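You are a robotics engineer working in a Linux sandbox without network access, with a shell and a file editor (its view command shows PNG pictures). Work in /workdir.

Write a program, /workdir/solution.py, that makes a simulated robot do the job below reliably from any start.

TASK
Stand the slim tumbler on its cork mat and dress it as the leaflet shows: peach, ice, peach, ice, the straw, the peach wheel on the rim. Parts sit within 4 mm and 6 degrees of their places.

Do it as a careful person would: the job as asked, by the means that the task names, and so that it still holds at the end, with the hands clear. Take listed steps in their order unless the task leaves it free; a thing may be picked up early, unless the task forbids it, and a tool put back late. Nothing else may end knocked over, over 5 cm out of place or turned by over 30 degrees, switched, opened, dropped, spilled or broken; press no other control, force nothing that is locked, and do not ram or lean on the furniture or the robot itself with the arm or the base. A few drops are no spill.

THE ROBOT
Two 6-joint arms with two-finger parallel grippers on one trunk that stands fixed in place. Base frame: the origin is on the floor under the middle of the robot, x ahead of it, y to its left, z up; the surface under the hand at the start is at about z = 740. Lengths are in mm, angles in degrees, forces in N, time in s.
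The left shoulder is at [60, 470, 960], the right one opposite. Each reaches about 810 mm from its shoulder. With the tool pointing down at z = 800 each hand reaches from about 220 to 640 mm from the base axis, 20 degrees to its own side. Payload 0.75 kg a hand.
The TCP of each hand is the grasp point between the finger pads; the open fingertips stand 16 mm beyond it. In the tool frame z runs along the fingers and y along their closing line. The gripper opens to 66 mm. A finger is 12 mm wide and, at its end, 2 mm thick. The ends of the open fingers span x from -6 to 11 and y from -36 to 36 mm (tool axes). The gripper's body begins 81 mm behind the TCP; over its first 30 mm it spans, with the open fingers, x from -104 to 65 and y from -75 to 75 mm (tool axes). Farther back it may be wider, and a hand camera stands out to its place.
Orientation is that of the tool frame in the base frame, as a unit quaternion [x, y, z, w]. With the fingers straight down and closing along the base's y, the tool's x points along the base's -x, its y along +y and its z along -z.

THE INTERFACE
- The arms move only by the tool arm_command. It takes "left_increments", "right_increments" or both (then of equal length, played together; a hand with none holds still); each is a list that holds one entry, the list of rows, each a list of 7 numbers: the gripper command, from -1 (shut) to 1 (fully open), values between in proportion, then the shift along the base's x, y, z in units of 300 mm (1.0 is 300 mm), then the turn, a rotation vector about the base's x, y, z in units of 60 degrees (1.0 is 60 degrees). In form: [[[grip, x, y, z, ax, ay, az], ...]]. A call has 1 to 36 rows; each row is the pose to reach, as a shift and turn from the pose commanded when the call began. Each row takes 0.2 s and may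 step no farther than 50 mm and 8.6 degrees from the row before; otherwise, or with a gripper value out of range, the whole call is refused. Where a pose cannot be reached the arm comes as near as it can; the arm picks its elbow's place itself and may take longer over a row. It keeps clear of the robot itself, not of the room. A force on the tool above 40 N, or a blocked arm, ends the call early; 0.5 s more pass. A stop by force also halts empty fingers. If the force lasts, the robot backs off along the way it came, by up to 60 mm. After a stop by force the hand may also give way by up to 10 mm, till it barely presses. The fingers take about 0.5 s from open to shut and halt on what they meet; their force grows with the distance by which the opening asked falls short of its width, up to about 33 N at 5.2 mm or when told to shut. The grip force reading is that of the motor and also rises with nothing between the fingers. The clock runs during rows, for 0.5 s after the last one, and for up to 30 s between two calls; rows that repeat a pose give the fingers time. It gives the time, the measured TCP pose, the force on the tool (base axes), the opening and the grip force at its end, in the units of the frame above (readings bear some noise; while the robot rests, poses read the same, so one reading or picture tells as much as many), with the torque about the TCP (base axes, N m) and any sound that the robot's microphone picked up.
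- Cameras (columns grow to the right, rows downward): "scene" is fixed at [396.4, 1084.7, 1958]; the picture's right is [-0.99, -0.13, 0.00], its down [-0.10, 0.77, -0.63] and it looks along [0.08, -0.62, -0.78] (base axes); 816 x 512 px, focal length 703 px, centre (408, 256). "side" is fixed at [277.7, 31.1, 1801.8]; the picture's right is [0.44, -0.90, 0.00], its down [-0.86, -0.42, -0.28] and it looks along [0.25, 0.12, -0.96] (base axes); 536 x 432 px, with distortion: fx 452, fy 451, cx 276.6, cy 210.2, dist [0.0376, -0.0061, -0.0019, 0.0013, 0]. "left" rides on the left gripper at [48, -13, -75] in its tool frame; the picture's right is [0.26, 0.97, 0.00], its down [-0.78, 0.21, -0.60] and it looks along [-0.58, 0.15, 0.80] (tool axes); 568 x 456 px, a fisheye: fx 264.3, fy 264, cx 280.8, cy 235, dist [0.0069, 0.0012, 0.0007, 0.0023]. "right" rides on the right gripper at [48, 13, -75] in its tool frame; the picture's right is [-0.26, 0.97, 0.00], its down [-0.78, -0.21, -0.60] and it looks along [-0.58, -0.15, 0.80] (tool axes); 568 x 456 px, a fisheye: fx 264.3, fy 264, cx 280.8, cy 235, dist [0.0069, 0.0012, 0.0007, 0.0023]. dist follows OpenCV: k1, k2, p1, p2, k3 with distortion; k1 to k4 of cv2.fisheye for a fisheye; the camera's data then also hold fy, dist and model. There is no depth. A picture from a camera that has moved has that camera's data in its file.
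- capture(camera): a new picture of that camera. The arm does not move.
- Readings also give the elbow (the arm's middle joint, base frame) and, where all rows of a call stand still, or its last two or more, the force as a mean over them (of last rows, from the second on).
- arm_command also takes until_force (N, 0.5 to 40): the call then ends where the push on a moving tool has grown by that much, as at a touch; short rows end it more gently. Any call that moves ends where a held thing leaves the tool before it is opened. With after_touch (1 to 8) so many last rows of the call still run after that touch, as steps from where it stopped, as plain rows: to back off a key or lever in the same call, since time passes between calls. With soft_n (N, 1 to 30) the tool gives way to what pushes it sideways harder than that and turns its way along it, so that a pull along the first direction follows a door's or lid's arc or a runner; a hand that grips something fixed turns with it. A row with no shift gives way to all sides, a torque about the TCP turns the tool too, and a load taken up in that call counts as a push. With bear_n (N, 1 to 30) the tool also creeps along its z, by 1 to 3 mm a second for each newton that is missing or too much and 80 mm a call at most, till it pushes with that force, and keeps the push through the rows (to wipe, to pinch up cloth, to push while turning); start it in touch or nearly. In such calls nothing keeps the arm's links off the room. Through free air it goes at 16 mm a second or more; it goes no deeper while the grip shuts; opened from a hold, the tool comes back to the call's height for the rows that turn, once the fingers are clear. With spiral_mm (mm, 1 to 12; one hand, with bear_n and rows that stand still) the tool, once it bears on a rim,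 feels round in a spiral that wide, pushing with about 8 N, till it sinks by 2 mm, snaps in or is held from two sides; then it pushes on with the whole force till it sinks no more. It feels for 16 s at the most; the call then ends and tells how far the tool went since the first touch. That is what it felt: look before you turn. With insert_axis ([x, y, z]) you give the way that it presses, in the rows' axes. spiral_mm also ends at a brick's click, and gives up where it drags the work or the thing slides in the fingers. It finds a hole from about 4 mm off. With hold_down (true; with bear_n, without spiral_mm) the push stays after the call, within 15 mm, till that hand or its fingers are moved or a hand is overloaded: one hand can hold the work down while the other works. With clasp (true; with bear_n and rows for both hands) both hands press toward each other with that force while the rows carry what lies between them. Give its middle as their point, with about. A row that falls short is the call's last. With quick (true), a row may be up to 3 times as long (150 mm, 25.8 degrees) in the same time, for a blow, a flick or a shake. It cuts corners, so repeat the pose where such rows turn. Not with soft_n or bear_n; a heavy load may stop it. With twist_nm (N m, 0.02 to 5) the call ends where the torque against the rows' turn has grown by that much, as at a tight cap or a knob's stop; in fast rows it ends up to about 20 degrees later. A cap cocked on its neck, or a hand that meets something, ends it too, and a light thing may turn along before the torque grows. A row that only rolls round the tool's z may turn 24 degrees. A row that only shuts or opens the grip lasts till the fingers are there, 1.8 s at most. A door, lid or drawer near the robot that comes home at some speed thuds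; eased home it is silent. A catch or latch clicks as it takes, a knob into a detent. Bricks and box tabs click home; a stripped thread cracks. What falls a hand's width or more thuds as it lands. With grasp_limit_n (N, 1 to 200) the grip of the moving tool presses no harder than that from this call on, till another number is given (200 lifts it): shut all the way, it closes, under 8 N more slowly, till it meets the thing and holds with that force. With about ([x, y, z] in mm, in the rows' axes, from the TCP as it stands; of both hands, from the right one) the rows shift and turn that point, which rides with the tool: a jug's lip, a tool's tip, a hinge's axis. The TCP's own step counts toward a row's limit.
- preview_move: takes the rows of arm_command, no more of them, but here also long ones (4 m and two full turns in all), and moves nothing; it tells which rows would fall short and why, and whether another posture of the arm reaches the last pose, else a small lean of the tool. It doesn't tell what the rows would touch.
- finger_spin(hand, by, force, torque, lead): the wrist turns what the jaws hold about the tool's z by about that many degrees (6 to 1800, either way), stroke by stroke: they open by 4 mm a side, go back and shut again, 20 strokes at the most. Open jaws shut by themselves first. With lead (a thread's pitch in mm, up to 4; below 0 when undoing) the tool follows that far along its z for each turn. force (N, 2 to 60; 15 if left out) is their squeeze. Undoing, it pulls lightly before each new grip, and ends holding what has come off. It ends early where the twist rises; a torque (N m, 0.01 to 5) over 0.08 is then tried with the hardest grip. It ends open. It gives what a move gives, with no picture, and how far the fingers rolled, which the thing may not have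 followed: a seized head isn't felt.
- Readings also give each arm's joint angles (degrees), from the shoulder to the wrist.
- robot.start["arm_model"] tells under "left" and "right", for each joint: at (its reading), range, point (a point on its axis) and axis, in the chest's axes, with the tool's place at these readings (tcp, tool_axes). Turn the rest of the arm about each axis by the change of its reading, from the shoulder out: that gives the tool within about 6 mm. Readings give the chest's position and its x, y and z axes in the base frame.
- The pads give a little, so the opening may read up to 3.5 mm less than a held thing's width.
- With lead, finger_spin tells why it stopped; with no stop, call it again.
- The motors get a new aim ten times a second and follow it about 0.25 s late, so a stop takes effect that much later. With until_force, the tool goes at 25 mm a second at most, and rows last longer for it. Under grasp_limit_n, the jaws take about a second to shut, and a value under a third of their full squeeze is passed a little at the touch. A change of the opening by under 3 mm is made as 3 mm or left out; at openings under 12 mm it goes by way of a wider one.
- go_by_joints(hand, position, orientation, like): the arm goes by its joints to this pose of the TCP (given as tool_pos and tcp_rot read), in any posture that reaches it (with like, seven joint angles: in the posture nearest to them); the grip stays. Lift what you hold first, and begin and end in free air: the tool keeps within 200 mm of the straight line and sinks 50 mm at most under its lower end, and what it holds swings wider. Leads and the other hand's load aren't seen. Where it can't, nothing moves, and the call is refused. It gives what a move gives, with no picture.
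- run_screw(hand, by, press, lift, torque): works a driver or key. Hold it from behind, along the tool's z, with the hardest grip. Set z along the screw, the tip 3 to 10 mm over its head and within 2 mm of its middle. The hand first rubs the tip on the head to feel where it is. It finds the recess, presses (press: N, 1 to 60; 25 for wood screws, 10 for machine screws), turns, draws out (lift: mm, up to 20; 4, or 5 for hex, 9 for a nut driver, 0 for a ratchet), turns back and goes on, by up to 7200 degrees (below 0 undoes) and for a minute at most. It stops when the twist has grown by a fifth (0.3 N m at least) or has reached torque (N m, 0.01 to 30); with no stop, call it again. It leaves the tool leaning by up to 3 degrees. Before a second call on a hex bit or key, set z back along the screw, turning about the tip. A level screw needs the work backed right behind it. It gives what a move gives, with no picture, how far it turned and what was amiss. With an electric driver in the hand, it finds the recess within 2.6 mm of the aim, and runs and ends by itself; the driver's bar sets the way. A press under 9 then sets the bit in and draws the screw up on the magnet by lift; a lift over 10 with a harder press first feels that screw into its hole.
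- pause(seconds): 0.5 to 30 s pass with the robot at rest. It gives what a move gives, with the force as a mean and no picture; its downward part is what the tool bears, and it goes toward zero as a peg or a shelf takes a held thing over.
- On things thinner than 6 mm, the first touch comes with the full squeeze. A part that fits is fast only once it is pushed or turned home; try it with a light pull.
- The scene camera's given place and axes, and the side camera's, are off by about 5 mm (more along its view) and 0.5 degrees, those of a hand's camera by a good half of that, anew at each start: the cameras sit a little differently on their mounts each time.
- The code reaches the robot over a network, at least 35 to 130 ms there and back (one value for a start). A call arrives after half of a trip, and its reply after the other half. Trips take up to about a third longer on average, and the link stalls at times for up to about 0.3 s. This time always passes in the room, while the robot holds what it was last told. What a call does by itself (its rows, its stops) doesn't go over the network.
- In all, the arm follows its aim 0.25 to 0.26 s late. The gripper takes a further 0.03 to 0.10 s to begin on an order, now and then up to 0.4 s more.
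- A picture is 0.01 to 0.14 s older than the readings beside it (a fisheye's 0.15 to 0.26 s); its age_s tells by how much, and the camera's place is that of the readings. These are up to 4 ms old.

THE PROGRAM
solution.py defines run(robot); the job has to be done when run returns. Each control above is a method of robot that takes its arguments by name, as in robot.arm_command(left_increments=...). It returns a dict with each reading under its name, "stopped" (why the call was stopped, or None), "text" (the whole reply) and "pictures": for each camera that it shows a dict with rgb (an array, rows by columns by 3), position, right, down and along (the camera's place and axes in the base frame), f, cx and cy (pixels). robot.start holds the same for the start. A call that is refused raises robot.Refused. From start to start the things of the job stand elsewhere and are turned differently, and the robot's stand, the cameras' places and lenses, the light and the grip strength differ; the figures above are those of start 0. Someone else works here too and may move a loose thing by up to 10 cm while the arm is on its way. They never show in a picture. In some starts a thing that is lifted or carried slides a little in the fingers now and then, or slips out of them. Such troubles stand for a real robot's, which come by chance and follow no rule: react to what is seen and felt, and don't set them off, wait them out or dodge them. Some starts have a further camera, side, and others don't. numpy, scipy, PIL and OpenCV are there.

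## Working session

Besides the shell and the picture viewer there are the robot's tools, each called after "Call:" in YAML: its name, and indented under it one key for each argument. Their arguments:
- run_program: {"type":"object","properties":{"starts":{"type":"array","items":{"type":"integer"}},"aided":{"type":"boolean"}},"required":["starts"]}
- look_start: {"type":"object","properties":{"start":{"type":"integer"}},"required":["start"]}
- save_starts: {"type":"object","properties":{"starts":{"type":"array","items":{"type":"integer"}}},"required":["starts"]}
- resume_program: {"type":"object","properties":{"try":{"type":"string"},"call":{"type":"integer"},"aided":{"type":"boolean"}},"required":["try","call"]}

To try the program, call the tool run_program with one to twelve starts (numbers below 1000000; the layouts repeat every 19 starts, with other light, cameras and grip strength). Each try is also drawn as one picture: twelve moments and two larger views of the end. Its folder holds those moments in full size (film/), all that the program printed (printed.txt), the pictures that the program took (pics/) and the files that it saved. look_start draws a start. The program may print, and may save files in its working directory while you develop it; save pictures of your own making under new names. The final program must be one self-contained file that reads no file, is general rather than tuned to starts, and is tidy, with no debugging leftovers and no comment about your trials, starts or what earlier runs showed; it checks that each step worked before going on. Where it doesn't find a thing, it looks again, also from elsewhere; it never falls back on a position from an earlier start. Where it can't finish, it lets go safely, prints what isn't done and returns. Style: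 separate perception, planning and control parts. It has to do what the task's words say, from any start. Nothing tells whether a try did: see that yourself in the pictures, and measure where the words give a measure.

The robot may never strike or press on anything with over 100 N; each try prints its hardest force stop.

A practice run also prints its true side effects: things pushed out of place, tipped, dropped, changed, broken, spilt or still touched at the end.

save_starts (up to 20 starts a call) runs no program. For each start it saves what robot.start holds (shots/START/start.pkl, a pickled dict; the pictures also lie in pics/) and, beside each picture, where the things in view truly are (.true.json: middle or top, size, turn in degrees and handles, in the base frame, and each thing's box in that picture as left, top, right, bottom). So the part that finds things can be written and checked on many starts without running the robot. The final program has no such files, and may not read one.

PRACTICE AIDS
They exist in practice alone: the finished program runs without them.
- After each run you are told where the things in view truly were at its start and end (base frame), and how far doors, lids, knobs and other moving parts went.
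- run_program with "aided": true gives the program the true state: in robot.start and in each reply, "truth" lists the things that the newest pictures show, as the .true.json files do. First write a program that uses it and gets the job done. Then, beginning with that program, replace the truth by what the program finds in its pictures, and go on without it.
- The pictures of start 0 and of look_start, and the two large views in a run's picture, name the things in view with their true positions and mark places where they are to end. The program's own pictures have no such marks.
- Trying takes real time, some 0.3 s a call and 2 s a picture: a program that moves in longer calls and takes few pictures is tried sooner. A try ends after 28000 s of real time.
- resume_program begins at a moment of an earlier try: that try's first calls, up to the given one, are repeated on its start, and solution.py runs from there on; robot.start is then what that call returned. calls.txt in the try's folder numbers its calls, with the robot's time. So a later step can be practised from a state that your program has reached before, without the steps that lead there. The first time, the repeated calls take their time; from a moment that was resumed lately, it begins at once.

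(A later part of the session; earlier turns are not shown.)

View /workdir/tmp/a.png

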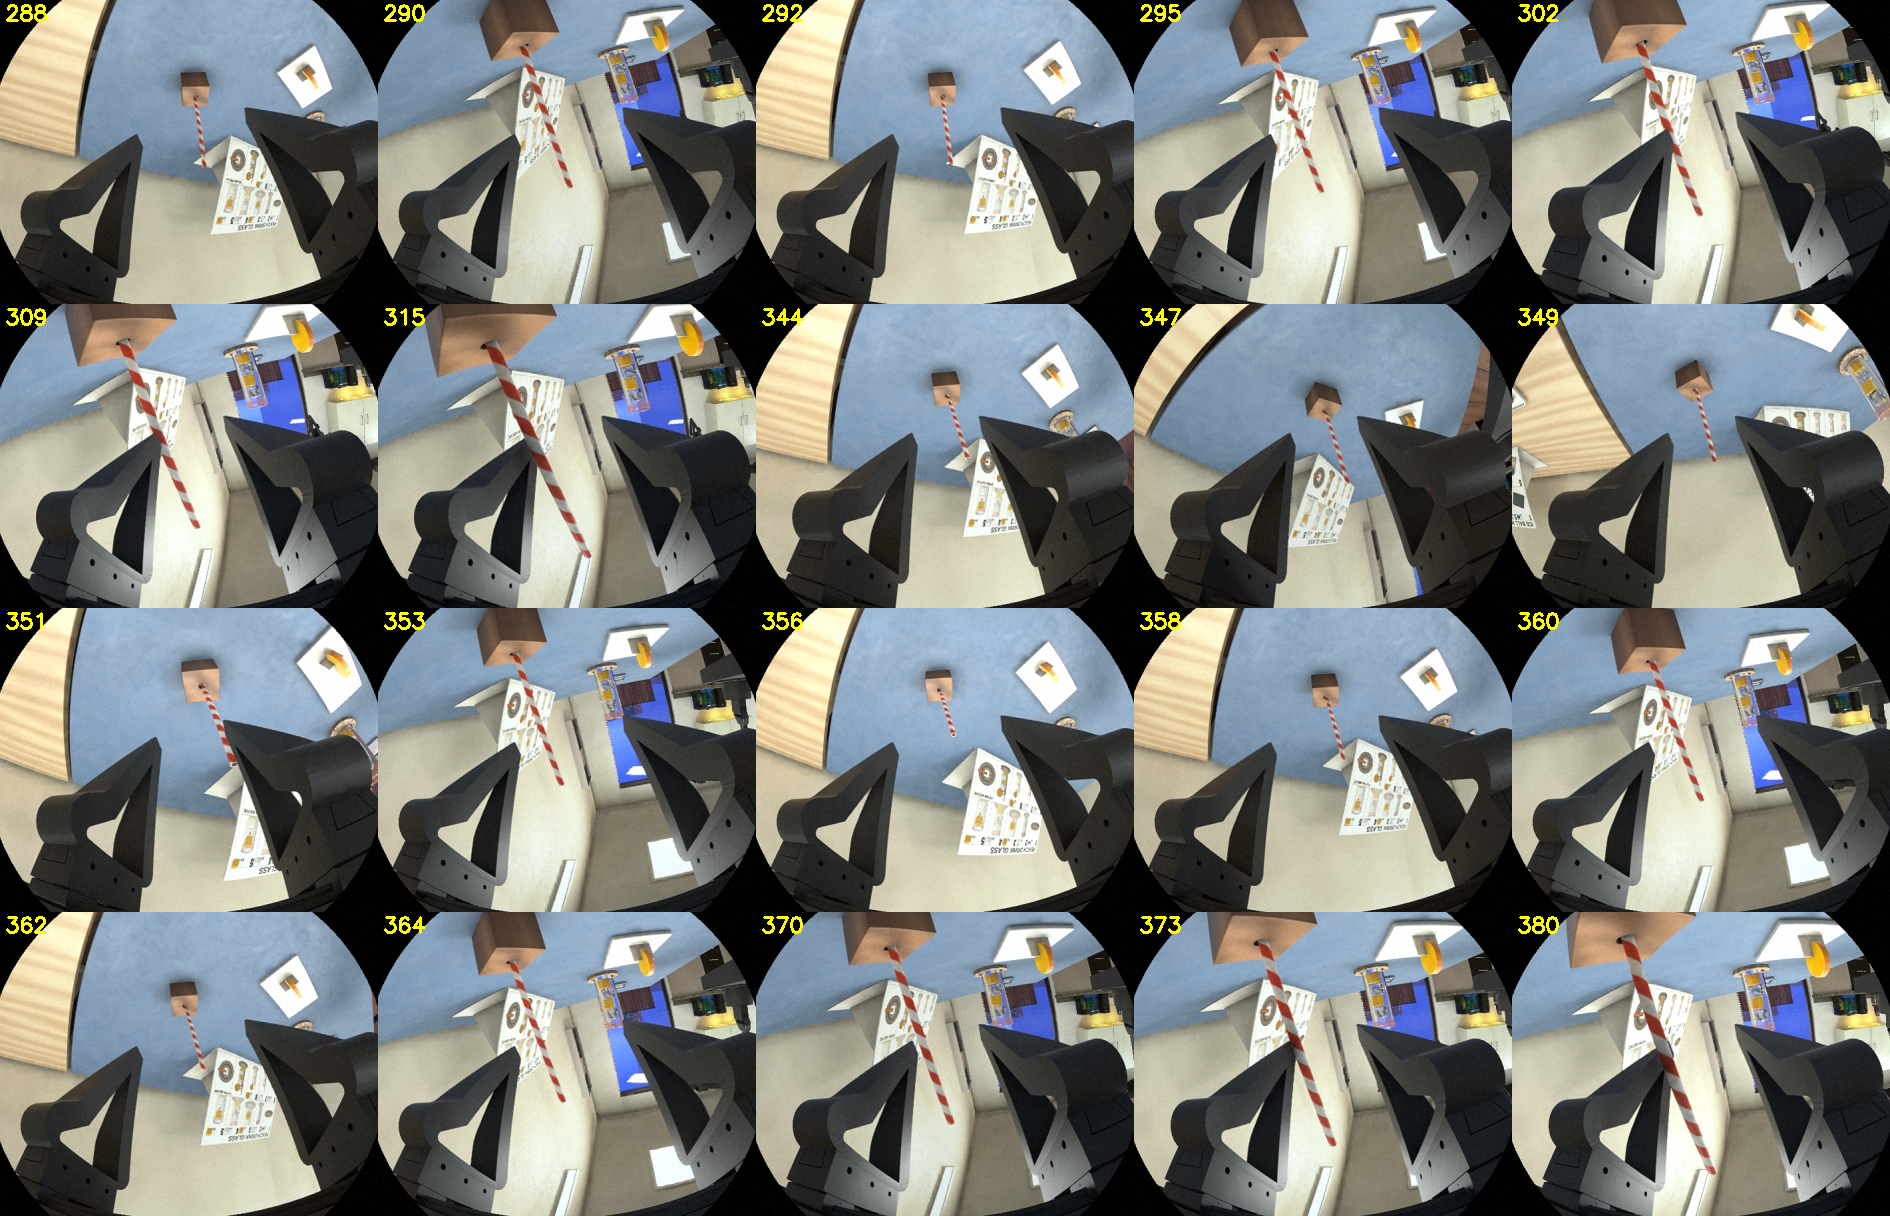

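```bash
cd /workdir; cat src/p2_perception.py | sed -n 1,330p
```

```text
# ======================================================================================
# The things
# ======================================================================================

GLASS_RADIUS, GLASS_BORE, GLASS_HEIGHT, GLASS_DEPTH = 29.0, 26.0, 160.0, 146.0
RIM_RADIUS, MAT_RECESS = 27.3, 6.0
STRAW_RADIUS, STRAW_LENGTH = 3.0, 190.0
STRAW_TIP = -STRAW_LENGTH / 2 * UP
STRIPE_PITCH = 19.0
WHEEL_RADIUS, WHEEL_THICKNESS, WHEEL_SLIT = 25.0, 10.0, 21.0
PEACH_SIDE, ICE_SIDE = 27.5, 33.0


@dataclass(eq=False)
class Kind:
    """What a thing looks like: a convex shape that stands out in one colour channel."""
    shape: np.ndarray
    channel: str
    level: float            # the channel's usual step at the outline
    height: float = 0.0     # of its origin over what it stands on
    period: float = 0.0     # the turn about its z after which it looks the same; 0 if round
    radius: float = 0.0     # of the blob that it makes, seen from above
    tall: bool = False      # whether it may hide other things
    share: float = 1.0      # the part of the outline that shows in the channel
    lumps: float = 0.1      # how far the true outline strays from the shape
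    faint: float = 0.35     # the contrast under which the thing is taken to be missing
    bulk: np.ndarray = None     # points all over it, where the shape alone won't do

    def __post_init__(self):
        self.bulk = self.shape if self.bulk is None else self.bulk


MAT = Kind(np.vstack([ring(46.9, -11), ring(48.7, -1.5), ring(47.3, 0)]), "warm", 35, 11, 0, 48)
GLASS = Kind(np.vstack([ring(r, z) for r, z in [(29.6, -18.2), (30, -2.2), (29.4, -0.6), (27.8, 0)]]),
             "salmon", 27, GLASS_HEIGHT, 0, 29, True, faint=0.17,
             bulk=np.vstack([ring(GLASS_RADIUS, z, 24) for z in np.linspace(-GLASS_HEIGHT, 0, 9)]))
FOOT = Kind(np.vstack([ring(GLASS_RADIUS, z - GLASS_HEIGHT) for z in (0, 35)]), "cool", 35)  # the glass's, on the mat
BOARD = Kind(np.vstack([rounded_rectangle(169.3, 109.3, 3, z) for z in (-10, 0)]), "warm", 35, 10, 180, 66)
PAN = Kind(np.vstack([rounded_rectangle(142, 91.5, 12, -0.7), rounded_rectangle(120, 70, 11, -12)]),
           "warm", 25, 12, 180, 55)
PAN_FLOOR = rounded_rectangle(120, 70, 10, -10)
STAND = Kind(rounded_cube(50, 1), "warm", 35, 25, 90, 30, True)
PEACH = Kind(rounded_cube(PEACH_SIDE, 2.2), "yellow", 70, 14.4, 90, 17, True)
ICE = Kind(rounded_cube(ICE_SIDE, 6), "rough", 60, 17.5, 90, 19, True, lumps=0.5)
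WHEEL = Kind(np.vstack([ring(WHEEL_RADIUS, s * WHEEL_THICKNESS / 2)[:, [0, 2, 1]] for s in (-1, 1)]),
             "yellow", 70, 36, 180, 17, True)
STRAW = Kind(np.vstack([ring(STRAW_RADIUS, s * STRAW_LENGTH / 2, 12) for s in (-1, 1)]), "pink", 55, 101, 0, 3, True,
             share=0.5, bulk=np.vstack([ring(STRAW_RADIUS, z * STRAW_LENGTH, 4) for z in np.linspace(-0.5, 0.5, 39)]))
STRAW_END = replace(STRAW, shape=np.vstack([ring(STRAW_RADIUS, STRAW_LENGTH / 2 - z, 12) for z in (0, 65)]))

PAD = np.array([3.0, 0.0, 12.0])    # where the fingers touch what they hold, in the tool frame
# Cuts through a finger in the tool frame: z, then the spans of x and of y beyond half the opening.
FINGER_CUTS = [(16.35, (-1.94, 7.95), (0.0, 1.7)), (-14, (-12.7, 14.05), (2.9, 14.9)),
               (-36, (-21, 22), (4.5, 27)), (-62, (-30, 31), (3, 44)), (-82, (-30, 31), (3, 44))]


def finger_part(width, sign, part):
    return np.array([[x, sign * (width / 2 + y), z]
                     for z, xs, ys in FINGER_CUTS[part:part + 2] for x in xs for y in ys])


# ======================================================================================
# Perception: pictures
# ======================================================================================

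class Picture:
    """One picture with its lens, its colours balanced on the blue table."""
    TABLE_COLOUR = np.array([125.0, 143.0, 163.0], np.float32)
    FISHEYE_FIELD = 63.0

    def __init__(self, camera, data):
        self.camera, self.data = camera, data
        self.fisheye = data.get("model") == "fisheye"
        self.pose = pose(data["position"], from_axes([data["right"], data["down"], data["along"]]))
        self.rgb = cv2.GaussianBlur(np.asarray(data["rgb"], np.float32), (0, 0), 0.6)
        self.blind = np.zeros(self.rgb.shape[:2], np.uint8)
        if self.fisheye:
            self.blind[:] = 1
            centre = (round(data["cx"]), round(data["cy"]))
            cv2.circle(self.blind, centre, int(data["f"] * np.radians(self.FISHEYE_FIELD)), 0, -1)
        self.blind[:2], self.blind[-2:], self.blind[:, :2], self.blind[:, -2:] = 1, 1, 1, 1
        white = (np.min(data["rgb"], axis=2) > 250).astype(np.uint8)
        self.glare = cv2.dilate(cv2.erode(white, np.ones((5, 5))), np.ones((9, 9)))
        self.channels = {}

    @property
    def eye(self):
        return self.pose[:3, 3]

    def pixels(self, points):
        x, y, z = np.moveaxis((points - self.eye) @ self.pose[:3, :3], -1, 0)
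        k = self.data.get("dist", [0.0] * 5)
        if self.fisheye:
            r = np.hypot(x, y) + 1e-9
            t = np.minimum(np.arctan2(r, z), 1.8)
            scale = t * np.polyval([k[3], k[2], k[1], k[0], 1], t * t) / r
            a, b = x * scale, y * scale
        else:
            a, b = x / np.maximum(z, 1), y / np.maximum(z, 1)
            r2 = np.minimum(a * a + b * b, 2.0)
            scale = np.polyval([k[4], k[1], k[0], 1], r2)
            a, b = (a * scale + 2 * k[2] * a * b + k[3] * (r2 + 2 * a * a),
                    b * scale + 2 * k[3] * a * b + k[2] * (r2 + 2 * b * b))
        f = self.data["f"]
        return np.stack([f * a + self.data["cx"], self.data.get("fy", f) * b + self.data["cy"]], -1)

    def scale_at(self, point):
        """Pixels per mm at this point."""
        return self.data["f"] / length(point - self.eye)

    def balance(self, gain):
        """Scales the colours to give the table its own. The given gain serves if too little of it shows."""
        grid = np.stack(np.meshgrid(np.arange(380, 760, 8), np.arange(-220, 660, 8), [TABLE]), -1).reshape(-1, 3)
        uv = self.pixels(grid)
        colours = nearest(self.rgb, uv)[nearest(self.blind, uv) == 0]
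        colours = colours[colours[:, 2] > max(60, 0.6 * np.median(colours[:, 2]))] if len(colours) else colours
        if len(colours) > 150:
            blueness = colours[:, 2] / (colours[:, 0] + 1)
            gain = self.TABLE_COLOUR / np.median(colours[blueness >= np.quantile(blueness, 0.35)], axis=0)
        self.rgb = self.rgb * gain
        return gain

    def channel(self, name):
        if name not in self.channels:
            r, g, b = np.moveaxis(self.rgb, -1, 0)
            self.channels[name] = {
                "warm": lambda: r - b * self.TABLE_COLOUR[0] / self.TABLE_COLOUR[2],
                "cool": lambda: np.clip(55 - self.channel("warm"), 0, 55),
                "salmon": lambda: np.maximum(r - 1.55 * g + 0.59 * b, 0),
                "pink": lambda: np.maximum(r - 2 * g + b, 0),
                "yellow": lambda: np.maximum((r + g) / 2 - b, 0),
                "dark": lambda: np.maximum(160 - self.rgb.max(2), 0),
                "rough": lambda: self.roughness((r + g + b) / 3),
            }[name]()
        return self.channels[name]

    def roughness(self, grey):
        """Patches of texture that stand out from the grain. Clear ice shows in no other way."""
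        slope = np.hypot(cv2.Sobel(grey, -1, 1, 0), cv2.Sobel(grey, -1, 0, 1)) / 8
        grain = np.quantile(slope[self.blind == 0], 0.3)
        rough = np.clip(35 * (slope - 3 * grain - 0.5), 0, 90).astype(np.float32)
        return cv2.morphologyEx(rough, cv2.MORPH_CLOSE, cv2.getStructuringElement(cv2.MORPH_ELLIPSE, (9, 9)))

    def compare(self, earlier, points, earlier_points):
        """Adds the channel "change": what differs from an earlier picture, laid over this one at the points."""
        warp = cv2.estimateAffine2D(earlier.pixels(earlier_points), self.pixels(points), method=cv2.LMEDS)[0]
        change = cv2.GaussianBlur(self.rgb - cv2.warpAffine(earlier.rgb, warp, self.rgb.shape[1::-1]), (0, 0), 1.3)
        change = np.minimum(np.linalg.norm(change, axis=2), 60)
        self.channels["change"] = cv2.morphologyEx(change, cv2.MORPH_CLOSE, np.ones((4, 4)))

    def redness(self, origins, axes, along):
        """How red straws with these origins and axes would be, at these distances along them."""
        origins, axes = np.broadcast_arrays(origins, axes)
        facing = unit(np.cross(axes, np.cross(self.eye - origins, axes)))
        uv = self.pixels((origins + STRAW_RADIUS * facing)[..., None, :] + along[:, None] * axes[..., None, :])
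        pink, red = (map_coordinates(image, [uv[..., 1], uv[..., 0]], order=1)
                     for image in (self.channel("pink"), self.rgb[..., 0]))
        return 1.3 * pink / (red + 60)

    def stripes(self, origins, axes, along):
        """The stripes on such straws as complex numbers: their strength and phase."""
        phase = 2 * np.pi * along / STRIPE_PITCH
        waves = np.linalg.pinv(np.c_[np.cos(phase), np.sin(phase), np.ones(len(phase))])
        return self.redness(origins, axes, along) @ (waves[0] + 1j * waves[1])

    def straw_end(self, end, axis, hidden):
        """How far beyond this point a straw ends along its axis, or None if that does not show.

        It ends between its last red and the place where the next red is due.
        """
        along = np.arange(-45, 32, 0.5)
        across = unit(np.cross(axis, self.eye - end))
        reds = along[self.redness(end + np.outer(np.linspace(-2.6, 2.6, 5), across), axis, along).max(0) > 0.2]
        gaps = np.diff(np.r_[reds, along[-1]]) > 12
        if not gaps.any():
            return None
        last = reds[np.argmax(gaps)]
        due = reds[reds > last - STRIPE_PITCH][0] + STRIPE_PITCH
        near = end + np.outer(last + np.arange(-8, 9), axis)
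        if last < along[0] + STRIPE_PITCH or nearest(hidden, self.pixels(near)).any():
            return None
        return (last + due) / 2

    def shown(self, kind):
        """How much each pixel looks like a thing of this kind, from 0 to 1."""
        return np.clip(self.channel(kind.channel) / (1.5 * kind.level), 0, 1)

    def cover(self, mask, points, margin):
        """Marks in the mask what the convex hull of the points hides."""
        outline = Outline(self, points, 6)
        if len(outline.uv) > 2:
            polygon = [np.round(outline.uv).astype(np.int32)]
            cv2.fillPoly(mask, polygon, 1)
            cv2.polylines(mask, polygon, True, 1, 2 * margin + 1)

    def region(self, points, margin):
        mask = np.zeros_like(self.blind)
        self.cover(mask, points, margin)
        return mask


def nearest(image, uv):
    columns = np.clip(np.round(uv[..., 0]).astype(int), 0, image.shape[1] - 1)
    rows = np.clip(np.round(uv[..., 1]).astype(int), 0, image.shape[0] - 1)
    return image[rows, columns]


class Outline:
    """Evenly spaced points on the outline of a convex shape, as a picture would show it."""

    def __init__(self, picture, corners, spacing=3.0):
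        self.picture = picture
        rays = unit(corners - picture.eye)
        middle = unit(rays.min(0) + rays.max(0))
        if (rays @ middle).min() < 0.05 or (rays @ picture.pose[:3, 2]).max() < 0.2:
            self.points, self.uv, self.normals = np.zeros((0, 3)), np.zeros((0, 2)), np.zeros((0, 2))
            return
        flat = rays @ turn_onto(UP, middle)
        first = cv2.convexHull((1000 * flat[:, :2] / flat[:, 2:]).astype(np.float32), returnPoints=False).ravel()
        second = np.roll(first, -1)
        spans = np.linalg.norm(rays[first] - rays[second], axis=1) * picture.data["f"]
        ends = np.r_[0, np.cumsum(spans)]
        count = int(np.clip(ends[-1] / spacing, 24, 240))
        along = (np.arange(count) + 0.5) * ends[-1] / count
        k = np.searchsorted(ends, along) - 1
        a, b = corners[first[k]], corners[second[k]]
        self.points = a + (b - a) * ((along - ends[k]) / spans[k])[:, None]
        self.uv = picture.pixels(self.points)
        tangents = unit(picture.pixels(self.points + 0.05 * unit(b - a)) - self.uv)
        self.normals = tangents[:, ::-1] * [1, -1] * np.sign(picture.pose[:3, 2] @ middle + 1.0)

    def motion(self, origin):
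        """How the points move in the picture with a twist of the shape about the origin."""
        slopes = np.stack([self.picture.pixels(self.points + 0.05 * e) - self.uv for e in np.eye(3)], -1) / 0.05
        return np.concatenate([slopes, np.radians(np.cross((self.points - origin)[:, None], slopes))], -1)

    def in_sight(self, hidden):
        return nearest(hidden, self.uv) == 0

    def contrast(self, shown, hidden, shifts, reach):
        """For each set of shifts of the points, the mean step from outside to inside."""
        uv = self.uv + shifts
        seen = nearest(hidden, uv) == 0
        steps = nearest(shown, uv - reach * self.normals) - nearest(shown, uv + reach * self.normals)
        return (steps * seen).sum(-1) / np.maximum(seen.sum(-1), 0.6 * len(self.uv))

    def edges(self, channel, reach):
        """For each point, how far outward the picture's best edge lies, and its step."""
        offsets = np.arange(-reach - 2, reach + 2.01, 0.5)
        uv = self.uv[:, None] + offsets[:, None] * self.normals[:, None]
        profile = map_coordinates(channel, [uv[..., 1], uv[..., 0]], order=1, mode="nearest")
        steps, offsets = profile[:, :-6] - profile[:, 6:], offsets[3:-3]
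        best = np.clip(np.argmax(steps * np.exp(-0.5 * (offsets / reach) ** 2), 1), 1, len(offsets) - 2)
        before, peak, after = (steps[np.arange(len(best)), best + k] for k in (-1, 0, 1))
        fine = np.clip(0.5 * (before - after) / np.minimum(before - 2 * peak + after, -1e-6), -1, 1)
        return offsets[best] + 0.5 * fine, peak


@dataclass
class Match:
    """A shape fitted to a picture. Its unknowns are scaled to a prior spread of one."""
    values: np.ndarray
    covariance: np.ndarray
    visible: float = 0.0    # the part of the outline that is in sight
    support: float = 0.0    # the part of that which lies on an edge
    contrast: float = 0.0


def coarse_match(picture, kind, T, root, hidden):
    """Tries the poses within the prior, given by its root, on a grid."""
    corners = placed(T, kind.shape)
    outline = Outline(picture, corners, 7)
    seen = outline.in_sight(hidden)
    if not len(seen):
        return np.zeros(6)
    motion = outline.motion(T[:3, 3]) @ root
    used = motion[seen] if seen.mean() > 0.3 else motion
    _, spreads, axes = np.linalg.svd(used.reshape(-1, 6) / np.sqrt(len(used)), full_matrices=False)
    step = max(1.5, np.cbrt(np.prod(np.maximum(7 * spreads[:3], 2)) / 12000))
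    ticks = [np.arange(-n, n + 1) * step / max(s, 1e-6) for s in spreads[:3] for n in [int(3.5 * s / step)]]
    grid = np.stack(np.meshgrid(*ticks), -1).reshape(-1, 3)
    grid = grid[(grid ** 2).sum(1) < 3.6 ** 2] @ axes[:3]
    scores = outline.contrast(picture.shown(kind), hidden, np.einsum("pij,gj->gpi", motion, grid), max(2.0, step))
    return grid[np.argmax(scores - 0.006 * (grid ** 2).sum(1))]


def match(picture, kind, T, root, hidden, search=True):
    """Fits the outline of a shape near pose T to the edges in a picture."""
    values = coarse_match(picture, kind, T, root, hidden) if search else np.zeros(6)
    channel = picture.shown(kind) * 1.5 * kind.level if kind is MAT else picture.channel(kind.channel)
    scale = picture.scale_at(T[:3, 3])
    growth, drift, noise = 0.4 + 0.15 * scale, 0.15 + 0.1 * scale, 0.7 + kind.lumps * scale
    for reach in (6, 4, 3, 2.5, 2.5):
        moved = nudged(T, root @ values)
        outline = Outline(picture, placed(moved, kind.shape))
        seen = outline.in_sight(hidden)
        if seen.sum() < 8:
            return Match(values, np.eye(6))
        offsets, steps = outline.edges(channel, reach)
        good = seen & (steps > 0.3 * kind.level)
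        if kind.share < 1:      # stripes don't show where the ends are
            heights = placed(inverse(moved), outline.points)[:, 2]
            good &= (heights > kind.shape[:, 2].min() + 0.01) & (heights < kind.shape[:, 2].max() - 0.01)
        rows = np.einsum("pi,pij->pj", outline.normals, outline.motion(moved[:3, 3])) @ root
        A = np.c_[rows, np.full(len(rows), growth), drift * outline.normals][good]
        wanted = (offsets + rows @ values)[good]
        unknowns = np.r_[values, 0, 0, 0]
        for softness in (reach, reach / 2, 1.0):
            weights = 1 / (1 + ((wanted - A @ unknowns) / (softness * noise)) ** 2) / noise ** 2
            covariance = np.linalg.inv((A.T * weights) @ A + np.eye(9))
            unknowns = covariance @ (A.T * weights) @ wanted
        values = unknowns[:6]
    support = (abs(wanted - A @ unknowns) < 1.5 * noise).sum() / seen.sum() / kind.share
    contrast = outline.contrast(picture.shown(kind), hidden, 0.0, 2.0) / kind.share
    return Match(values, covariance[:6, :6], seen.mean(), support, float(contrast))


# ======================================================================================
# Perception: the estimate of the world
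# ======================================================================================

class Body:
    """A camera or a thing. Its pose is in the base frame, or in the tool frame of its holder."""

    def __init__(self, name, kind, span):
        self.name, self.kind, self.span = name, kind, span
        self.pose, self.holder, self.fit = None, None, None
        self.last_pose = None       # where it was when it went missing
```

```bash
cd /workdir; cat src/p2_perception.py | sed -n 330,660p; cat src/p3_eyes.py
```

```text
class ArmModel:
    """Where an arm's tool truly is: its readings plus a joint offset, a sag and a wobble."""
    OFFSET = np.array([1.5, 1.5, 1.5, 2.5, 2.5, 2.5])
    SAG = np.array([0.0, 0.5, 0.5, 0.7, 0.7, 0.0])
    WOBBLE = np.array([0.04, 0.06, 0.06, 0.12, 0.12, 0.12])

    def __init__(self, start, side, span):
        self.side, self.span = side, span
        self.kinematics = Kinematics(start, side)
        self.errors = np.zeros(18)
        self.read(start)

    def read(self, reply):
        rotation = Rotation.from_quat(reply[self.side + "_tcp_rot"]).as_matrix()
        self.reading = pose(reply[self.side + "_tool_pos"], rotation)
        self.joints = np.array(reply[self.side + "_joint angles"])[Kinematics.JOINTS]
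        self.width, self.squeeze = reply[self.side + "_grip_width"], reply[self.side + "_finger_force"]

    def error_terms(self):
        T, J, points = self.kinematics.forward(self.joints)
        levers = np.cross(placed(T, [0, 0, -100]) - points, -UP)
        return np.hstack([np.eye(6), np.diag((levers * J[3:].T).sum(1) / 500), np.eye(6)])

    def true_joints(self):
        return self.joints + self.error_terms() @ self.errors

    def tool(self):
        """The tool's true pose, and its twist per unit of each error."""
        true, J, _ = self.kinematics.forward(self.true_joints())
        return true @ inverse(self.kinematics.forward(self.joints)[0]) @ self.reading, J @ self.error_terms()


class World:
    """A Kalman filter over the poses of the cameras and things and over the arms' errors."""
    THINGS = {"mat": MAT, "glass": GLASS, "board": BOARD, "pan": PAN, "stand": STAND, "peach 1": PEACH,
              "peach 2": PEACH, "wheel": WHEEL, "ice 1": ICE, "ice 2": ICE, "straw": STRAW}

    def __init__(self, start):
        self.cov = np.zeros((0, 0))
        self.arms, self.cameras, self.told_mounts, self.gains = {}, {}, {}, {}
        for side in SIDES:
            spreads = np.r_[ArmModel.OFFSET, ArmModel.SAG, ArmModel.WOBBLE]
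            self.arms[side] = ArmModel(start, side, self.add_unknowns(spreads))
        for name, data in start["pictures"].items():
            camera = self.cameras[name] = Body(name, None, self.add_unknowns(np.zeros(6)))
            told = Picture(name, data).pose
            if name in SIDES:
                self.told_mounts[name] = inverse(self.arms[name].reading) @ told
                self.put(camera, self.told_mounts[name], [3, 3, 3, 0.25, 0.25, 0.25], name)
            else:
                self.put(camera, told, [6, 6, 7, 0.5, 0.5, 0.5])
        self.things = {name: Body(name, kind, self.add_unknowns(np.zeros(6))) for name, kind in self.THINGS.items()}

    def add_unknowns(self, spreads):
        span = slice(len(self.cov), len(self.cov) + len(spreads))
        self.cov = np.pad(self.cov, (0, len(spreads)))
        self.loosen(span, spreads)
        return span

    def loosen(self, span, spreads, lever=None):
        """Adds doubt. For a pose, the turns may be about a point that lies a lever short of its origin."""
        root = np.diag(spreads) if lever is None else twists_at(lever, np.diag(spreads))
        self.cov[span, span] += root @ root.T

    def loosen_along(self, load, shift):
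        """Adds doubt that a held thing may have slid by a shift, which is given in the base frame."""
        twist = np.r_[shift @ self.tool(load.holder)[:3, :3], 0, 0, 0]
        self.cov[load.span, load.span] += np.outer(twist, twist)

    def put(self, body, T, spreads, holder=None):
        """Starts a body's estimate anew."""
        body.pose, body.holder = T, holder
        self.cov[body.span], self.cov[:, body.span] = 0, 0
        self.loosen(body.span, spreads)

    def lose(self, thing):
        if thing.pose is not None:
            thing.last_pose = self.where(thing)
        thing.pose, thing.holder = None, None

    def known(self):
        return [thing for thing in self.things.values() if thing.pose is not None]

    def tool(self, side):
        return self.arms[side].tool()[0]

    def where(self, body):
        if body.pose is None:
            raise Trouble(f"the {body.name} has gone")
        return body.pose if body.holder is None else self.tool(body.holder) @ body.pose

    def place(self, body):
        return self.where(body)[:3, 3]

    def load(self, side):
        return next((thing for thing in self.known() if thing.holder == side), None)

    def read(self, reply):
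        """Takes new readings. The farther an arm has moved, the less is known of its wobble."""
        for arm in self.arms.values():
            before = arm.joints
            arm.read(reply)
            kept = np.exp(-length(arm.joints - before) / 25 - 0.02)
            wobble = slice(arm.span.stop - 6, arm.span.stop)
            arm.errors[12:] *= kept
            self.cov[wobble] *= kept
            self.cov[:, wobble] *= kept
            self.loosen(wobble, ArmModel.WOBBLE * np.sqrt(1 - kept ** 2))

    def sensitivity(self, body, point):
        """The body's twist about a point for a unit of each unknown."""
        G = np.zeros((6, len(self.cov)))
        axes = np.eye(3)
        if body.holder is not None:
            arm = self.arms[body.holder]
            tool, J = arm.tool()
            G[:, arm.span], axes = twists_at(point - tool[:3, 3], J), tool[:3, :3]
        if body.span is not None:
            G[:, body.span] = twists_at(point - self.where(body)[:3, 3], np.kron(np.eye(2), axes))
        return G

    def correct(self, change):
        for arm in self.arms.values():
            arm.errors += change[arm.span]
        for body in [*self.cameras.values(), *self.known()]:
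            body.pose = nudged(body.pose, change[body.span])

    def develop(self, name, data):
        """Makes a Picture of a camera's data."""
        picture = Picture(name, data)
        if name in SIDES:
            self.arms[name].reading = picture.pose @ inverse(self.told_mounts[name])
        picture.pose = self.where(self.cameras[name])
        picture.field = picture.blind.copy()
        if name in SIDES:
            self.cover_fingers(picture, picture.blind, name)
        self.gains[name] = picture.balance(self.gains.get(name, np.ones(3, np.float32)))
        return picture

    def cover_fingers(self, picture, mask, side):
        for sign, part in itertools.product((-1, 1), range(len(FINGER_CUTS) - 1)):
            picture.cover(mask, placed(self.tool(side), finger_part(self.arms[side].width, sign, part)), 3)

    def ground(self, point):
        """The height of what a thing at this place would stand on."""
        for name, floor, reach in (("board", 0, (85, 55)), ("pan", -10, (68, 43)), ("mat", -MAT_RECESS, (8, 8))):
            base = self.things[name]
            if base.pose is not None and (abs(placed(inverse(base.pose), point)[:2]) < reach).all():
                return base.pose[2, 3] + floor
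        return TABLE

    def inside(self, name, points):
        """Which of the points lie within the glass or the stand."""
        vessel = self.things[name]
        if vessel.pose is None:
            return np.zeros(len(points), bool)
        local = placed(inverse(self.where(vessel)), points)
        return (np.hypot(local[:, 0], local[:, 1]) < GLASS_BORE) & (local[:, 2] < vessel.kind.bulk[:, 2].max())

    def hidden(self, picture, thing, T=None):
        """The mask of where the thing can't be made out: at pose T, or wherever it may be."""
        mask, pan = picture.blind.copy(), self.things["pan"]
        for side in set(SIDES) - {picture.camera, thing.holder}:
            self.cover_fingers(picture, mask, side)
        if thing.kind is STRAW and T is not None:
            points = placed(T, STRAW.bulk)
            if self.inside("stand", points).any():
                picture.cover(mask, points[self.inside("stand", points)], 10)
            return mask
        if thing.kind in (GLASS, ICE):
            mask |= picture.glare
        if thing.kind is ICE and pan.pose is not None:
            mask |= picture.region(placed(pan.pose, PAN.shape), 5) > picture.region(placed(pan.pose, PAN_FLOOR), 0)
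        for other in self.known():
            at = self.where(other)
            nearer = T is None or length(at[:3, 3] - picture.eye) < length(T[:3, 3] - picture.eye)
            over_rim = T is not None and other.kind is GLASS and T[2, 3] > at[2, 3]
            if other is not thing and other.kind.tall and nearer and not over_rim:
                picture.cover(mask, placed(at, other.kind.bulk), 2)
            if other.kind is BOARD and thing.kind is ICE and T is None:     # the wheel's holder looks like ice
                picture.cover(mask, placed(at, np.vstack([BOARD.shape, BOARD.shape + 25 * UP])), 2)
        return mask

    def measure(self, picture, thing, hidden=None, search=True, part=None):
        """Fits a thing, or a part of it, to the picture and, if it fits, corrects the estimate.

        Returns True if it was seen, False if it is missing, and None if the picture does not tell.
        """
        camera = self.cameras[picture.camera]
        picture.pose, T = self.where(camera), self.where(thing)
        H = self.sensitivity(thing, T[:3, 3]) - self.sensitivity(camera, T[:3, 3])
        variances, axes = np.linalg.eigh(H @ self.cov @ H.T)
        spreads = np.sqrt(np.maximum(variances, 1e-8))
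        if thing.kind is STRAW and self.inside("glass", placed(T, STRAW.bulk)).any():
            if thing.holder is not None:
                return None
            part = STRAW_END
        hidden = self.hidden(picture, thing, T) if hidden is None else hidden
        fit = thing.fit = match(picture, part or thing.kind, T, axes * spreads, hidden, search)
        if fit.visible < 0.35 * thing.kind.share:
            return None
        if fit.values @ fit.values > 36:
            return None if part is STRAW_END else False
        if fit.support < 0.5:
            return None if part is STRAW_END or fit.contrast > thing.kind.faint else False
        gain = self.cov @ H.T @ axes / spreads
        self.correct(gain @ fit.values)
        self.cov -= gain @ (np.eye(6) - fit.covariance) @ gain.T
        picture.pose = self.where(camera)
        if thing.kind is STRAW and picture.scale_at(placed(T, -STRAW_TIP)) > 1.2:
            self.measure_top(picture, thing, hidden)
        return True

    def measure_top(self, picture, straw, hidden):
        """Corrects the estimate by where the straw's top shows, of which its outline tells little."""
        camera, T = self.cameras[picture.camera], self.where(straw)
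        top, axis = placed(T, -STRAW_TIP), T[:3, 2]
        beyond = picture.straw_end(top, axis, hidden)
        if beyond is not None:
            ray = unit(top - picture.eye)
            sideways = axis - (axis @ ray) * ray
            h = unit(sideways) @ (self.sensitivity(straw, top) - self.sensitivity(camera, top))[:3]
            variance = h @ self.cov @ h + ((1 + 8 / picture.scale_at(top) ** 2) * length(sideways)) ** 2 + 0.1
            offset, gain = beyond * length(sideways), self.cov @ h / variance
            print("  end", picture.camera, 1, beyond, round(offset, 1), round(variance ** 0.5, 1))  # dbg
            if offset ** 2 < 16 * variance:
                self.correct(gain * offset)
                self.cov -= np.outer(gain, gain) * variance
                picture.pose = self.where(camera)

    def observe(self, picture, things):
        """Measures the things in turn. A large correction is refined in a second pass."""
        prior, before = self.cov.copy(), picture.pose
        seen = {thing: self.measure(picture, thing) for thing in things}
        if length(twist_between(before, picture.pose)[3:]) > 0.8:
            self.cov = prior
            for thing in sorted(things, key=lambda thing: not seen[thing]):
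                seen[thing] = self.measure(picture, thing, search=not seen[thing])
        return seen

    def measure_foot(self, picture):
        """Measures the glass by where its foot hides the mat."""
        glass, mat = self.things["glass"], self.things["mat"]
        on_mat = cv2.erode(picture.region(placed(mat.pose, MAT.shape), 0), np.ones((9, 9)))
        core = picture.region(placed(self.where(glass), np.vstack([ring(25, 22 - GLASS_HEIGHT), ring(25, 0)])), 0)
        return self.measure(picture, glass, picture.blind | 1 - on_mat | core, part=FOOT)

    def calibrate_mount(self, picture):
        """Finds how a hand's camera sits from where it shows the fingertips."""
        side = picture.camera
        width = self.arms[side].width
        prior = self.cov.copy()
        for search, sign in itertools.product((True, False), (-1, 1)):
            if sign < 0:
                self.cov = prior.copy()
            tip = Body("fingertip", Kind(finger_part(width, sign, 0), "dark", 60), None)
            tip.pose, tip.holder = np.eye(4), side
            hidden = picture.field.copy()
            picture.pose = self.where(self.cameras[side])
            picture.cover(hidden, placed(self.tool(side), finger_part(width, sign, 1)), 2)
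            if not self.measure(picture, tip, hidden, search):
                return False
        return True


# ======================================================================================
# Perception: searching
# ======================================================================================

WORK_AREA = ((280.0, -300.0), (820.0, 760.0))


def around(point, reach):
    return np.maximum(point[:2] - reach, WORK_AREA[0]), np.minimum(point[:2] + reach, WORK_AREA[1])


def blobs(picture, kind, z, area, hidden, count):
    """The likeliest places at height z for a blob of this kind."""
    cell = 2.0
    grid = np.stack(np.meshgrid(*(np.arange(a - 80, b + 80, cell) for a, b in zip(*area)), [z], indexing="ij"), -1)
    grid = grid[:, :, 0]
    uv = picture.pixels(grid).astype(np.float32)
    seen = (nearest(hidden, uv) == 0).astype(np.float32)
    shown = cv2.remap(picture.shown(kind), uv[..., 0], uv[..., 1], cv2.INTER_LINEAR) * seen
    r = np.hypot(*np.meshgrid(*[np.arange(-60, 61) * cell] * 2)) / kind.radius
    inside, outside = (abs(r - 0.95) < 0.15, abs(r - 1.5) < 0.2) if kind is GLASS else (r < 0.9, abs(r - 1.4) < 0.25)

    def mean(region):
        weights = region.astype(np.float32) / region.sum()
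        return cv2.filter2D(shown, -1, weights) / np.maximum(cv2.filter2D(seen, -1, weights), 0.6)

    score = mean(inside) - mean(outside)
    score[((grid[..., :2] < area[0]) | (grid[..., :2] > area[1])).any(-1)] = 0
    places = []
    while len(places) < count and score.max() > 0.08:
        places.append(grid[np.unravel_index(score.argmax(), score.shape)])
        score[np.linalg.norm(grid - places[-1], axis=-1) < kind.radius] = 0
    return places


def best_turn(picture, kind, place, spreads, hidden):
    """Fits a thing near a place, however it is turned. Returns a score and the pose."""
    root, best = np.diag(spreads), (0.0, None)
    for yaw in np.arange(0, kind.period or 1, 22.5):
        T = pose(place, turn(yaw * UP))
        fit = match(picture, kind, T, root, hidden)
        if fit.visible > 0.45 and fit.contrast * fit.support > best[0]:
            best = (fit.contrast * fit.support, nudged(T, root @ fit.values))
    return best


def candidates(picture, kind, z, area, hidden, count=6):
    """Upright things of this kind in the picture, best first, as (score, pose)."""
    slack = 0.15 * kind.radius + 2
    spreads = [slack, slack, 0.3, 0.3, 0.3, 5.0 if kind.period else 1e-3]
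    found = [best_turn(picture, kind, place, spreads, hidden) for place in blobs(picture, kind, z, area, hidden, count)]
    return sorted(found, key=lambda item: -item[0])

class Eyes:
    """Takes pictures and keeps the world up to date with them."""
    SURE = 0.42     # the least score of a find

    def __init__(self, robot, world):
        self.robot, self.world = robot, world
        self.picture, self.calibrated = None, set()
        self.last_inside, self.stripes = None, None

    def capture(self, camera):
        data = self.robot.capture(camera=camera)["pictures"][camera]
        self.picture = self.world.develop(camera, data)
        if camera in SIDES and camera not in self.calibrated and self.world.calibrate_mount(self.picture):
            self.calibrated.add(camera)
        return self.picture

    def look(self, camera, picture=None):
        """Measures the known things in a new picture, the large ones first. Returns which of them it shows."""
        self.picture = picture or self.capture(camera)
        things = [thing for thing in self.world.known()
                  if thing.kind is not ICE or length(self.world.place(thing) - self.picture.eye) < 300]
        seen = defaultdict(lambda: None, self.world.observe(self.picture, things))
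        straw = self.world.things["straw"]
        if straw.holder is not None and camera in SIDES and seen[straw] is not False:
            self.track_straw(straw)
        return seen

    def spot(self, thing, area=WORK_AREA, ground=TABLE):
        """Searches the last picture for a thing and, if it is there, takes it into the world."""
        world, picture, kind = self.world, self.picture, thing.kind
        hidden = world.hidden(picture, thing)
        taken = [world.place(other) for other in world.known() if other.kind.channel == kind.channel]
        for score, T in candidates(picture, kind, ground + kind.height, area, hidden):
            if score > self.SURE and all(length(T[:2, 3] - place[:2]) > 20 for place in taken):
                ray = T[:3, 3] - picture.eye
                T = shifted(T, ray * (world.ground(T[:3, 3]) + kind.height - T[2, 3]) / ray[2])
                tilt = 1.5 if kind is ICE else 0.3
                world.put(thing, T, [25, 25, 0.5, tilt, tilt, 8 if kind.period else 0])
                if world.measure(picture, thing, search=False):
                    return True
                thing.pose = None
        return False

    def spot_at(self, thing, T, spreads):
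        """Searches the last picture for a thing near a pose."""
        self.world.put(thing, T, spreads)
        if not self.world.measure(self.picture, thing):
            thing.pose = None
        return thing.pose is not None

    def spot_in_glass(self, piece, depth):
        """Finds the piece that is new in the last picture, which looks down into the glass.

        Returns its pose from the middle of the rim, or None.
        """
        picture, rim, kind = self.picture, self.world.place(self.world.things["glass"]), piece.kind
        marks = ring(GLASS_BORE, -120, 8)
        if kind is ICE:
            earlier, earlier_rim = self.last_inside
            picture.compare(earlier, rim + marks, earlier_rim + marks)
            kind = replace(kind, channel="change", level=35)
        hidden = picture.blind | 1 - picture.region(rim + ring(GLASS_BORE - 1, -18), 0)
        score, T = best_turn(picture, kind, rim - depth * UP, [4, 4, 1.5, 6, 6, 8], hidden)
        print("in glass", piece.name, round(score, 2), T is not None and (T[:3, 3] - rim, round(wrapped(bearing(T[:3, 0]), 90))))  # dbg
        if score < (0.12 if piece.kind is ICE else 0.38):
            return None
        self.last_inside = picture, rim
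        return shifted(T, -rim)

    def spot_straw_in_glass(self, straw):
        """Searches the last picture, which looks down into the glass, for the straw that stands in it."""
        rim, wall = self.world.place(self.world.things["glass"]), GLASS_BORE - STRAW_RADIUS
        stances = itertools.product((wall, wall - 3), wall - np.arange(0, 9, 2), range(-45, 46, 2))
        ends = [(ring(low, -GLASS_DEPTH, 180), np.roll(ring(high, 0, 180), twist, axis=0))
                for low, high, twist in stances]
        tips, tops = (rim + np.vstack(points) for points in zip(*ends))
        axes = unit(tops - tips)
        along = STRAW_LENGTH - np.arange(2, 5 * STRIPE_PITCH, 2.0)
        scores = abs(self.picture.stripes(tips, axes, along))
        likely = np.argsort(-scores)[:600]
        tips, axes = tips[likely], axes[likely]
        across = unit(np.cross(axes, self.picture.eye - tips))
        best = np.argmax(sum(abs(self.picture.stripes(tips + k * across, axes, along)) for k in (-2.5, 0, 2.5)))
        T = pose(tips[best] + STRAW_LENGTH / 2 * axes[best], turn_onto(UP, axes[best]))
        print("straw in glass", round(scores.max(), 2), round(angle_between(axes[best], UP), 1), T[:3, 3] - rim)  # dbg
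        if scores.max() < 0.08:
            return False
        self.world.put(straw, T, [1.2, 1.2, 0.3, 0, 0, 0])
        self.world.loosen(straw.span, [0, 0, 0, 1.5, 1.5, 0], T[:3, 3] - tips[best])
        self.world.measure(self.picture, straw, search=False)
        return True

    def shows_load(self, thing):
        """Whether the last picture has the held straw or wheel next to the pads."""
        picture, T = self.picture, self.world.where(thing)
        if thing.kind is STRAW:
            along = placed(inverse(thing.pose), PAD)[2] - 10 - np.arange(STRIPE_PITCH)
            print("load", thing.name, round(abs(picture.stripes(T[:3, 3], T[:3, 2], along)), 2))  # dbg
            return abs(picture.stripes(T[:3, 3], T[:3, 2], along)) > 0.08
        region = picture.region(placed(T, thing.kind.shape), 0) > picture.blind
        return region.any() and picture.shown(thing.kind)[region].mean() > 0.3

    def track_straw(self, straw):
        """Corrects the held straw by its stripes: its lean toward the camera, and its slide in the fingers."""
        world, picture = self.world, self.picture
        tool, T = world.tool(straw.holder), world.where(straw)
        pads = placed(tool, PAD)
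        gripped = placed(inverse(T), pads)[2]
        along = np.arange(STRAW_LENGTH / 2 - 10, 6 - STRAW_LENGTH / 2, -0.5)
        points = placed(T, along[:, None] * UP)
        sunk = world.inside("glass", points)
        clear = (nearest(picture.blind, picture.pixels(points)) == 0) & (abs(along - gripped) > 5) & ~sunk
        if sunk.any():
            off = (placed(T, STRAW_TIP) - world.place(world.things["glass"])) * [1, 1, 0]
            beyond_wall = max(length(off) - (GLASS_BORE - STRAW_RADIUS), 0)
            T = swung(T, pads, np.degrees(beyond_wall / (gripped + STRAW_LENGTH / 2)) * np.cross(UP, unit(off)))
        elif picture.camera == "left" and clear.sum() > 150:
            axis = unit(np.cross(picture.eye - pads, T[:3, 2]))
            T = max((swung(T, pads, angle * axis) for angle in np.arange(-6, 6, 0.1)),
                    key=lambda T: abs(picture.stripes(T[:3, 3], T[:3, 2], along[clear])))
        below = along[clear & (along < gripped)][:76]
        if picture.camera == straw.holder and len(below) > 30:
            stripes = picture.stripes(T[:3, 3], T[:3, 2], below)
            self.stripes = self.stripes or stripes
            likely = 3.5 if sunk.any() else -3.5
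            slid = np.angle(stripes / self.stripes) * STRIPE_PITCH / (2 * np.pi)
            T = T @ pose((likely + wrapped(slid - likely, STRIPE_PITCH)) * UP)
        straw.pose = inverse(tool) @ T
```

```bash
cd /workdir; cat dev/stub.py dev/replay.py dev/res.sh dev/build.py
```

```text
import sys; sys.path.insert(0,'/workdir/dev')
import harness
def run(robot): harness.run(robot,harness.with_states)
"""replay.py RUN [cur] : replays a run; import and use play(run) for snapshots"""
import sys; sys.path.insert(0,'/workdir/dev')
import importlib.util, pickle, copy, glob, numpy as np, traceback
class End(BaseException): pass
class Robot:
    class Refused(Exception): pass
    def __init__(s,start,log): s.start,s.log,s.k=start,log,0; s.truth=start.get('truth')
    def __getattr__(s,name):
        def call(**kw):
            if s.k>=len(s.log): raise End
            n,k0,rep=s.log[s.k]
            while name=='capture' and n!='capture':
                if not isinstance(rep,tuple): s.world.read(rep); s.last=rep
                s.k+=1
                if s.k>=len(s.log): raise End
                n,k0,rep=s.log[s.k]
            if name!='capture' and n=='capture': return dict(s.last,stopped=None)
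            if k0.get('camera')!=kw.get('camera'): print('DIVERGED at',s.k,n,name); raise End
            if name!='capture': s.last=rep
            s.k+=1
            if isinstance(rep,tuple): raise s.Refused(rep[1])
            if name=='capture': s.truth=rep.get('truth')
            return rep
        return call
def folder(run):
    a=str(run).split('/'); return glob.glob(f'/workdir/runs/{int(a[0]):03d}_'+(f'start{a[1]}' if len(a)>1 else '*'))[0]
def load(run,cur=False):
    d=folder(run)
    if cur: import main as m
    else:
        sp=importlib.util.spec_from_file_location('main',d+'/main_used.py'); m=importlib.util.module_from_spec(sp); sys.modules['main']=m; sp.loader.exec_module(m)
    return m,pickle.load(open(d+'/log.pkl','rb'))
def play(run,cur=False,quiet=True,hook=None):
    """returns list of dict(k,pic,before,after,seen,truth) for each observe"""
    m,(st,log)=load(run,cur); r=Robot(st,log); S=[]
    m.print=(lambda *a,**k:None) if quiet else (lambda *a,**k:print(f'[{r.k}]',*a,**k))
    orig=m.World.observe
    def cp(w): return copy.deepcopy(w,{id(t.kind):t.kind for t in w.things.values()})
    def obs(w,pic,things,*a,**kw):
        b=cp(w); seen=orig(w,pic,things,*a,**kw); p=copy.copy(pic)
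        S.append(dict(k=r.k,pic=p,before=b,after=cp(w),seen={t.name:v for t,v in seen.items()},truth=r.truth))
        return seen
    m.World.observe=obs; init=m.World.__init__
    def ini(w,*a): init(w,*a); r.world=w
    m.World.__init__=ini
    if hook: hook(m,r)
    try:
        import os,harness
        ns={}; src=open(folder(run)+'/solution.py').read(); ls=harness.load_state
        def ls2(*a): j=ls(*a); r.world=j.world; r.last=st; return j
        if 'def entry(' in src:
            exec(src,ns); harness.load_state=ls2; ns['print']=m.print
            try: ns['entry'](r)
            finally: harness.load_state=ls
        elif os.path.exists(folder(run)+'/resume.txt'):
            path,first,last=eval(open(folder(run)+'/resume.txt').read()); job=harness.load_state(m,r,path); r.world=job.world; r.last=st
            steps=job.steps; job.steps=lambda:steps()[first:last]; job.run()
        else: m.run(r)
    except End: pass
    except Exception as e: print('EXC',repr(e)); quiet or traceback.print_exc()
    m.World.observe=orig; m.World.__init__=init; del m.print
    return m,S,log
#!/bin/bash
# res.sh RUNFOLDER CALL FIRST [LAST]
cat > /workdir/solution.py <<F
import sys; sys.path.insert(0,'/workdir/dev')
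import harness
def run(robot): harness.run(robot,harness.resumer('/workdir/runs/$1/state_$2.pkl',$3,${4:-99}))
F
import glob,sys
src='\n'.join(open(f).read().rstrip('\n')+'\n\n' for f in sorted(glob.glob('/workdir/src/p*.py'))).rstrip('\n')+'\n'
open('/workdir/dev/main.py','w').write(src)
if 'final' in sys.argv: open('/workdir/solution.py','w').write(''.join(l for l in src.splitlines(True) if not l.rstrip().endswith('# dbg')))
```

```bash
cd /workdir; python dev/build.py; cp dev/stub.py solution.py
```

```text
(no output)
```

Call:
run_program:
  starts: [61]
  aided: true

```text
start 61: the program ran to its end; ended at 573 s after 473 calls; force stops 0; side effects: none; picture: runs/082_start61/film.png
truly, at the start (base frame, mm): rimmed cork mat middle [574.0, 240.0, 745.0], turned -114.0 degrees; slim sugared tumbler middle [685.0, 383.0, 820.0], turned -123.0 degrees; peach piece middle [458.0, 144.0, 764.0], turned -99.0 degrees; ice block middle [592.0, 536.0, 760.0], turned -95.0 degrees; peach piece middle [489.0, 84.0, 764.0], turned -119.0 degrees; ice block middle [578.0, 478.0, 760.0], turned -109.0 degrees; peach wheel middle [444.0, 37.0, 786.0], turned -111.0 degrees; striped straw middle [574.0, -179.0, 841.0], turned -74.0 degrees; garnish board middle [462.0, 84.0, 761.0], turned -111.0 degrees; wooden straw stand middle [571.0, -178.0, 765.0], turned -74.0 degrees; steel ice pan middle [587.0, 508.0, 746.0], turned -103.0 degrees
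truly, at the end (base frame, mm): rimmed cork mat middle [574.0, 239.0, 745.0], turned -114.0 degrees; slim sugared tumbler middle [574.0, 239.0, 825.0], turned -140.0 degrees; peach piece middle [572.0, 234.0, 833.0], turned -117.0 degrees; ice block middle [573.0, 242.0, 864.0], turned -112.0 degrees; peach piece middle [571.0, 243.0, 773.0], turned -89.0 degrees; ice block middle [568.0, 239.0, 803.0], turned 160.0 degrees; peach wheel middle [548.0, 248.0, 909.0], turned -21.0 degrees; striped straw middle [593.0, 232.0, 854.0], turned 12.0 degrees; steel ice pan middle [587.0, 508.0, 746.0], turned -103.0 degrees; peach cube middle [349.0, -549.0, 753.0], turned -105.0 degrees; cocktail cherry middle [396.0, -561.0, 753.0], turned -78.0 degrees; wooden straw stand middle [583.0, -175.0, 765.0], turned -71.0 degrees; square fruit dish middle [366.0, -579.0, 746.0], turned -105.0 degrees; peach cube middle [383.0, -609.0, 753.0], turned -87.0 degrees
[45] Trying again, as the glass is not in the middle of its mat.
[227] Trying again, as the straw is not where it was.
[268] Trying again, as the straw is not where it was.
calls 473 pics 127 cpu 32
```

```bash
cd /workdir; cp dev/final_081.py solution.py; ls runs/082_start61 | head -30; grep -n "" runs/082_start61/dbg.txt | sed -n 1,200p | cut -c1-160 | awk -F'[][]' '$2>205 && $2<330'
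```

```text
calls.txt
dbg.txt
film
film.png
log.pkl
main_used.py
pics
printed.txt
solution.py
state_117.pkl
state_150.pkl
state_191.pkl
state_222.pkl
state_3.pkl
state_408.pkl
state_465.pkl
state_469.pkl
state_79.pkl
13:[222] in glass ice 2 0.45 (array([ -2.5,   0.9, -39. ]), -18)
14:[227] Trying again, as the straw is not where it was.
15:[232] prime 16.1
16:[234] prime 15.6
17:[248] pinch 5.85 4.9 0.0
18:[250] pinch 5.4 5.9 0.0
19:[252] pinch 5.4 5.9 0.1
20:[254] pinch 5.4 5.5 0.0
21:[256] pinch 5.4 5.1 0.0
22:[259] pinch 5.4 6.3 0.2
23:[263] pinch 5.4 4.4 0.0
24:[264] took straw off [ 1.2 -0.3  0.1] width 4.4
25:[268] Trying again, as the straw is not where it was.
26:[270] gone stand 0.81
27:[274]   end right 1 5.75 5.2 5.4
28:[274]   end right 1 5.25 4.8 5.4
29:[275] prime 15.6
30:[277]   end right 1 2.25 1.9 4.4
31:[283]   end right 1 2.25 1.7 3.7
32:[286]   end right 1 4.0 2.7 3.0
33:[289] pinch 5.85 5.7 1.1
34:[296] took straw off [-1.3  0.1 -0.7] width 5.7
35:[299] load straw 0.3
36:[301] load straw 0.3
37:[303] load straw 0.3
38:[305] load straw 0.31
39:[307] load straw 0.33
40:[309]   end left 1 0.75 0.6 7.0
41:[310] prime 15.8
42:[312] prime 15.8
43:[314] prime 16.3
44:[316] prime 15.8
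45:[318] prime 15.6
46:[320]   end left 1 -1.75 -1.4 3.9
47:[322]   end left 1 -0.75 -0.6 2.9
48:[327]   end left 1 0.25 0.2 2.5
```

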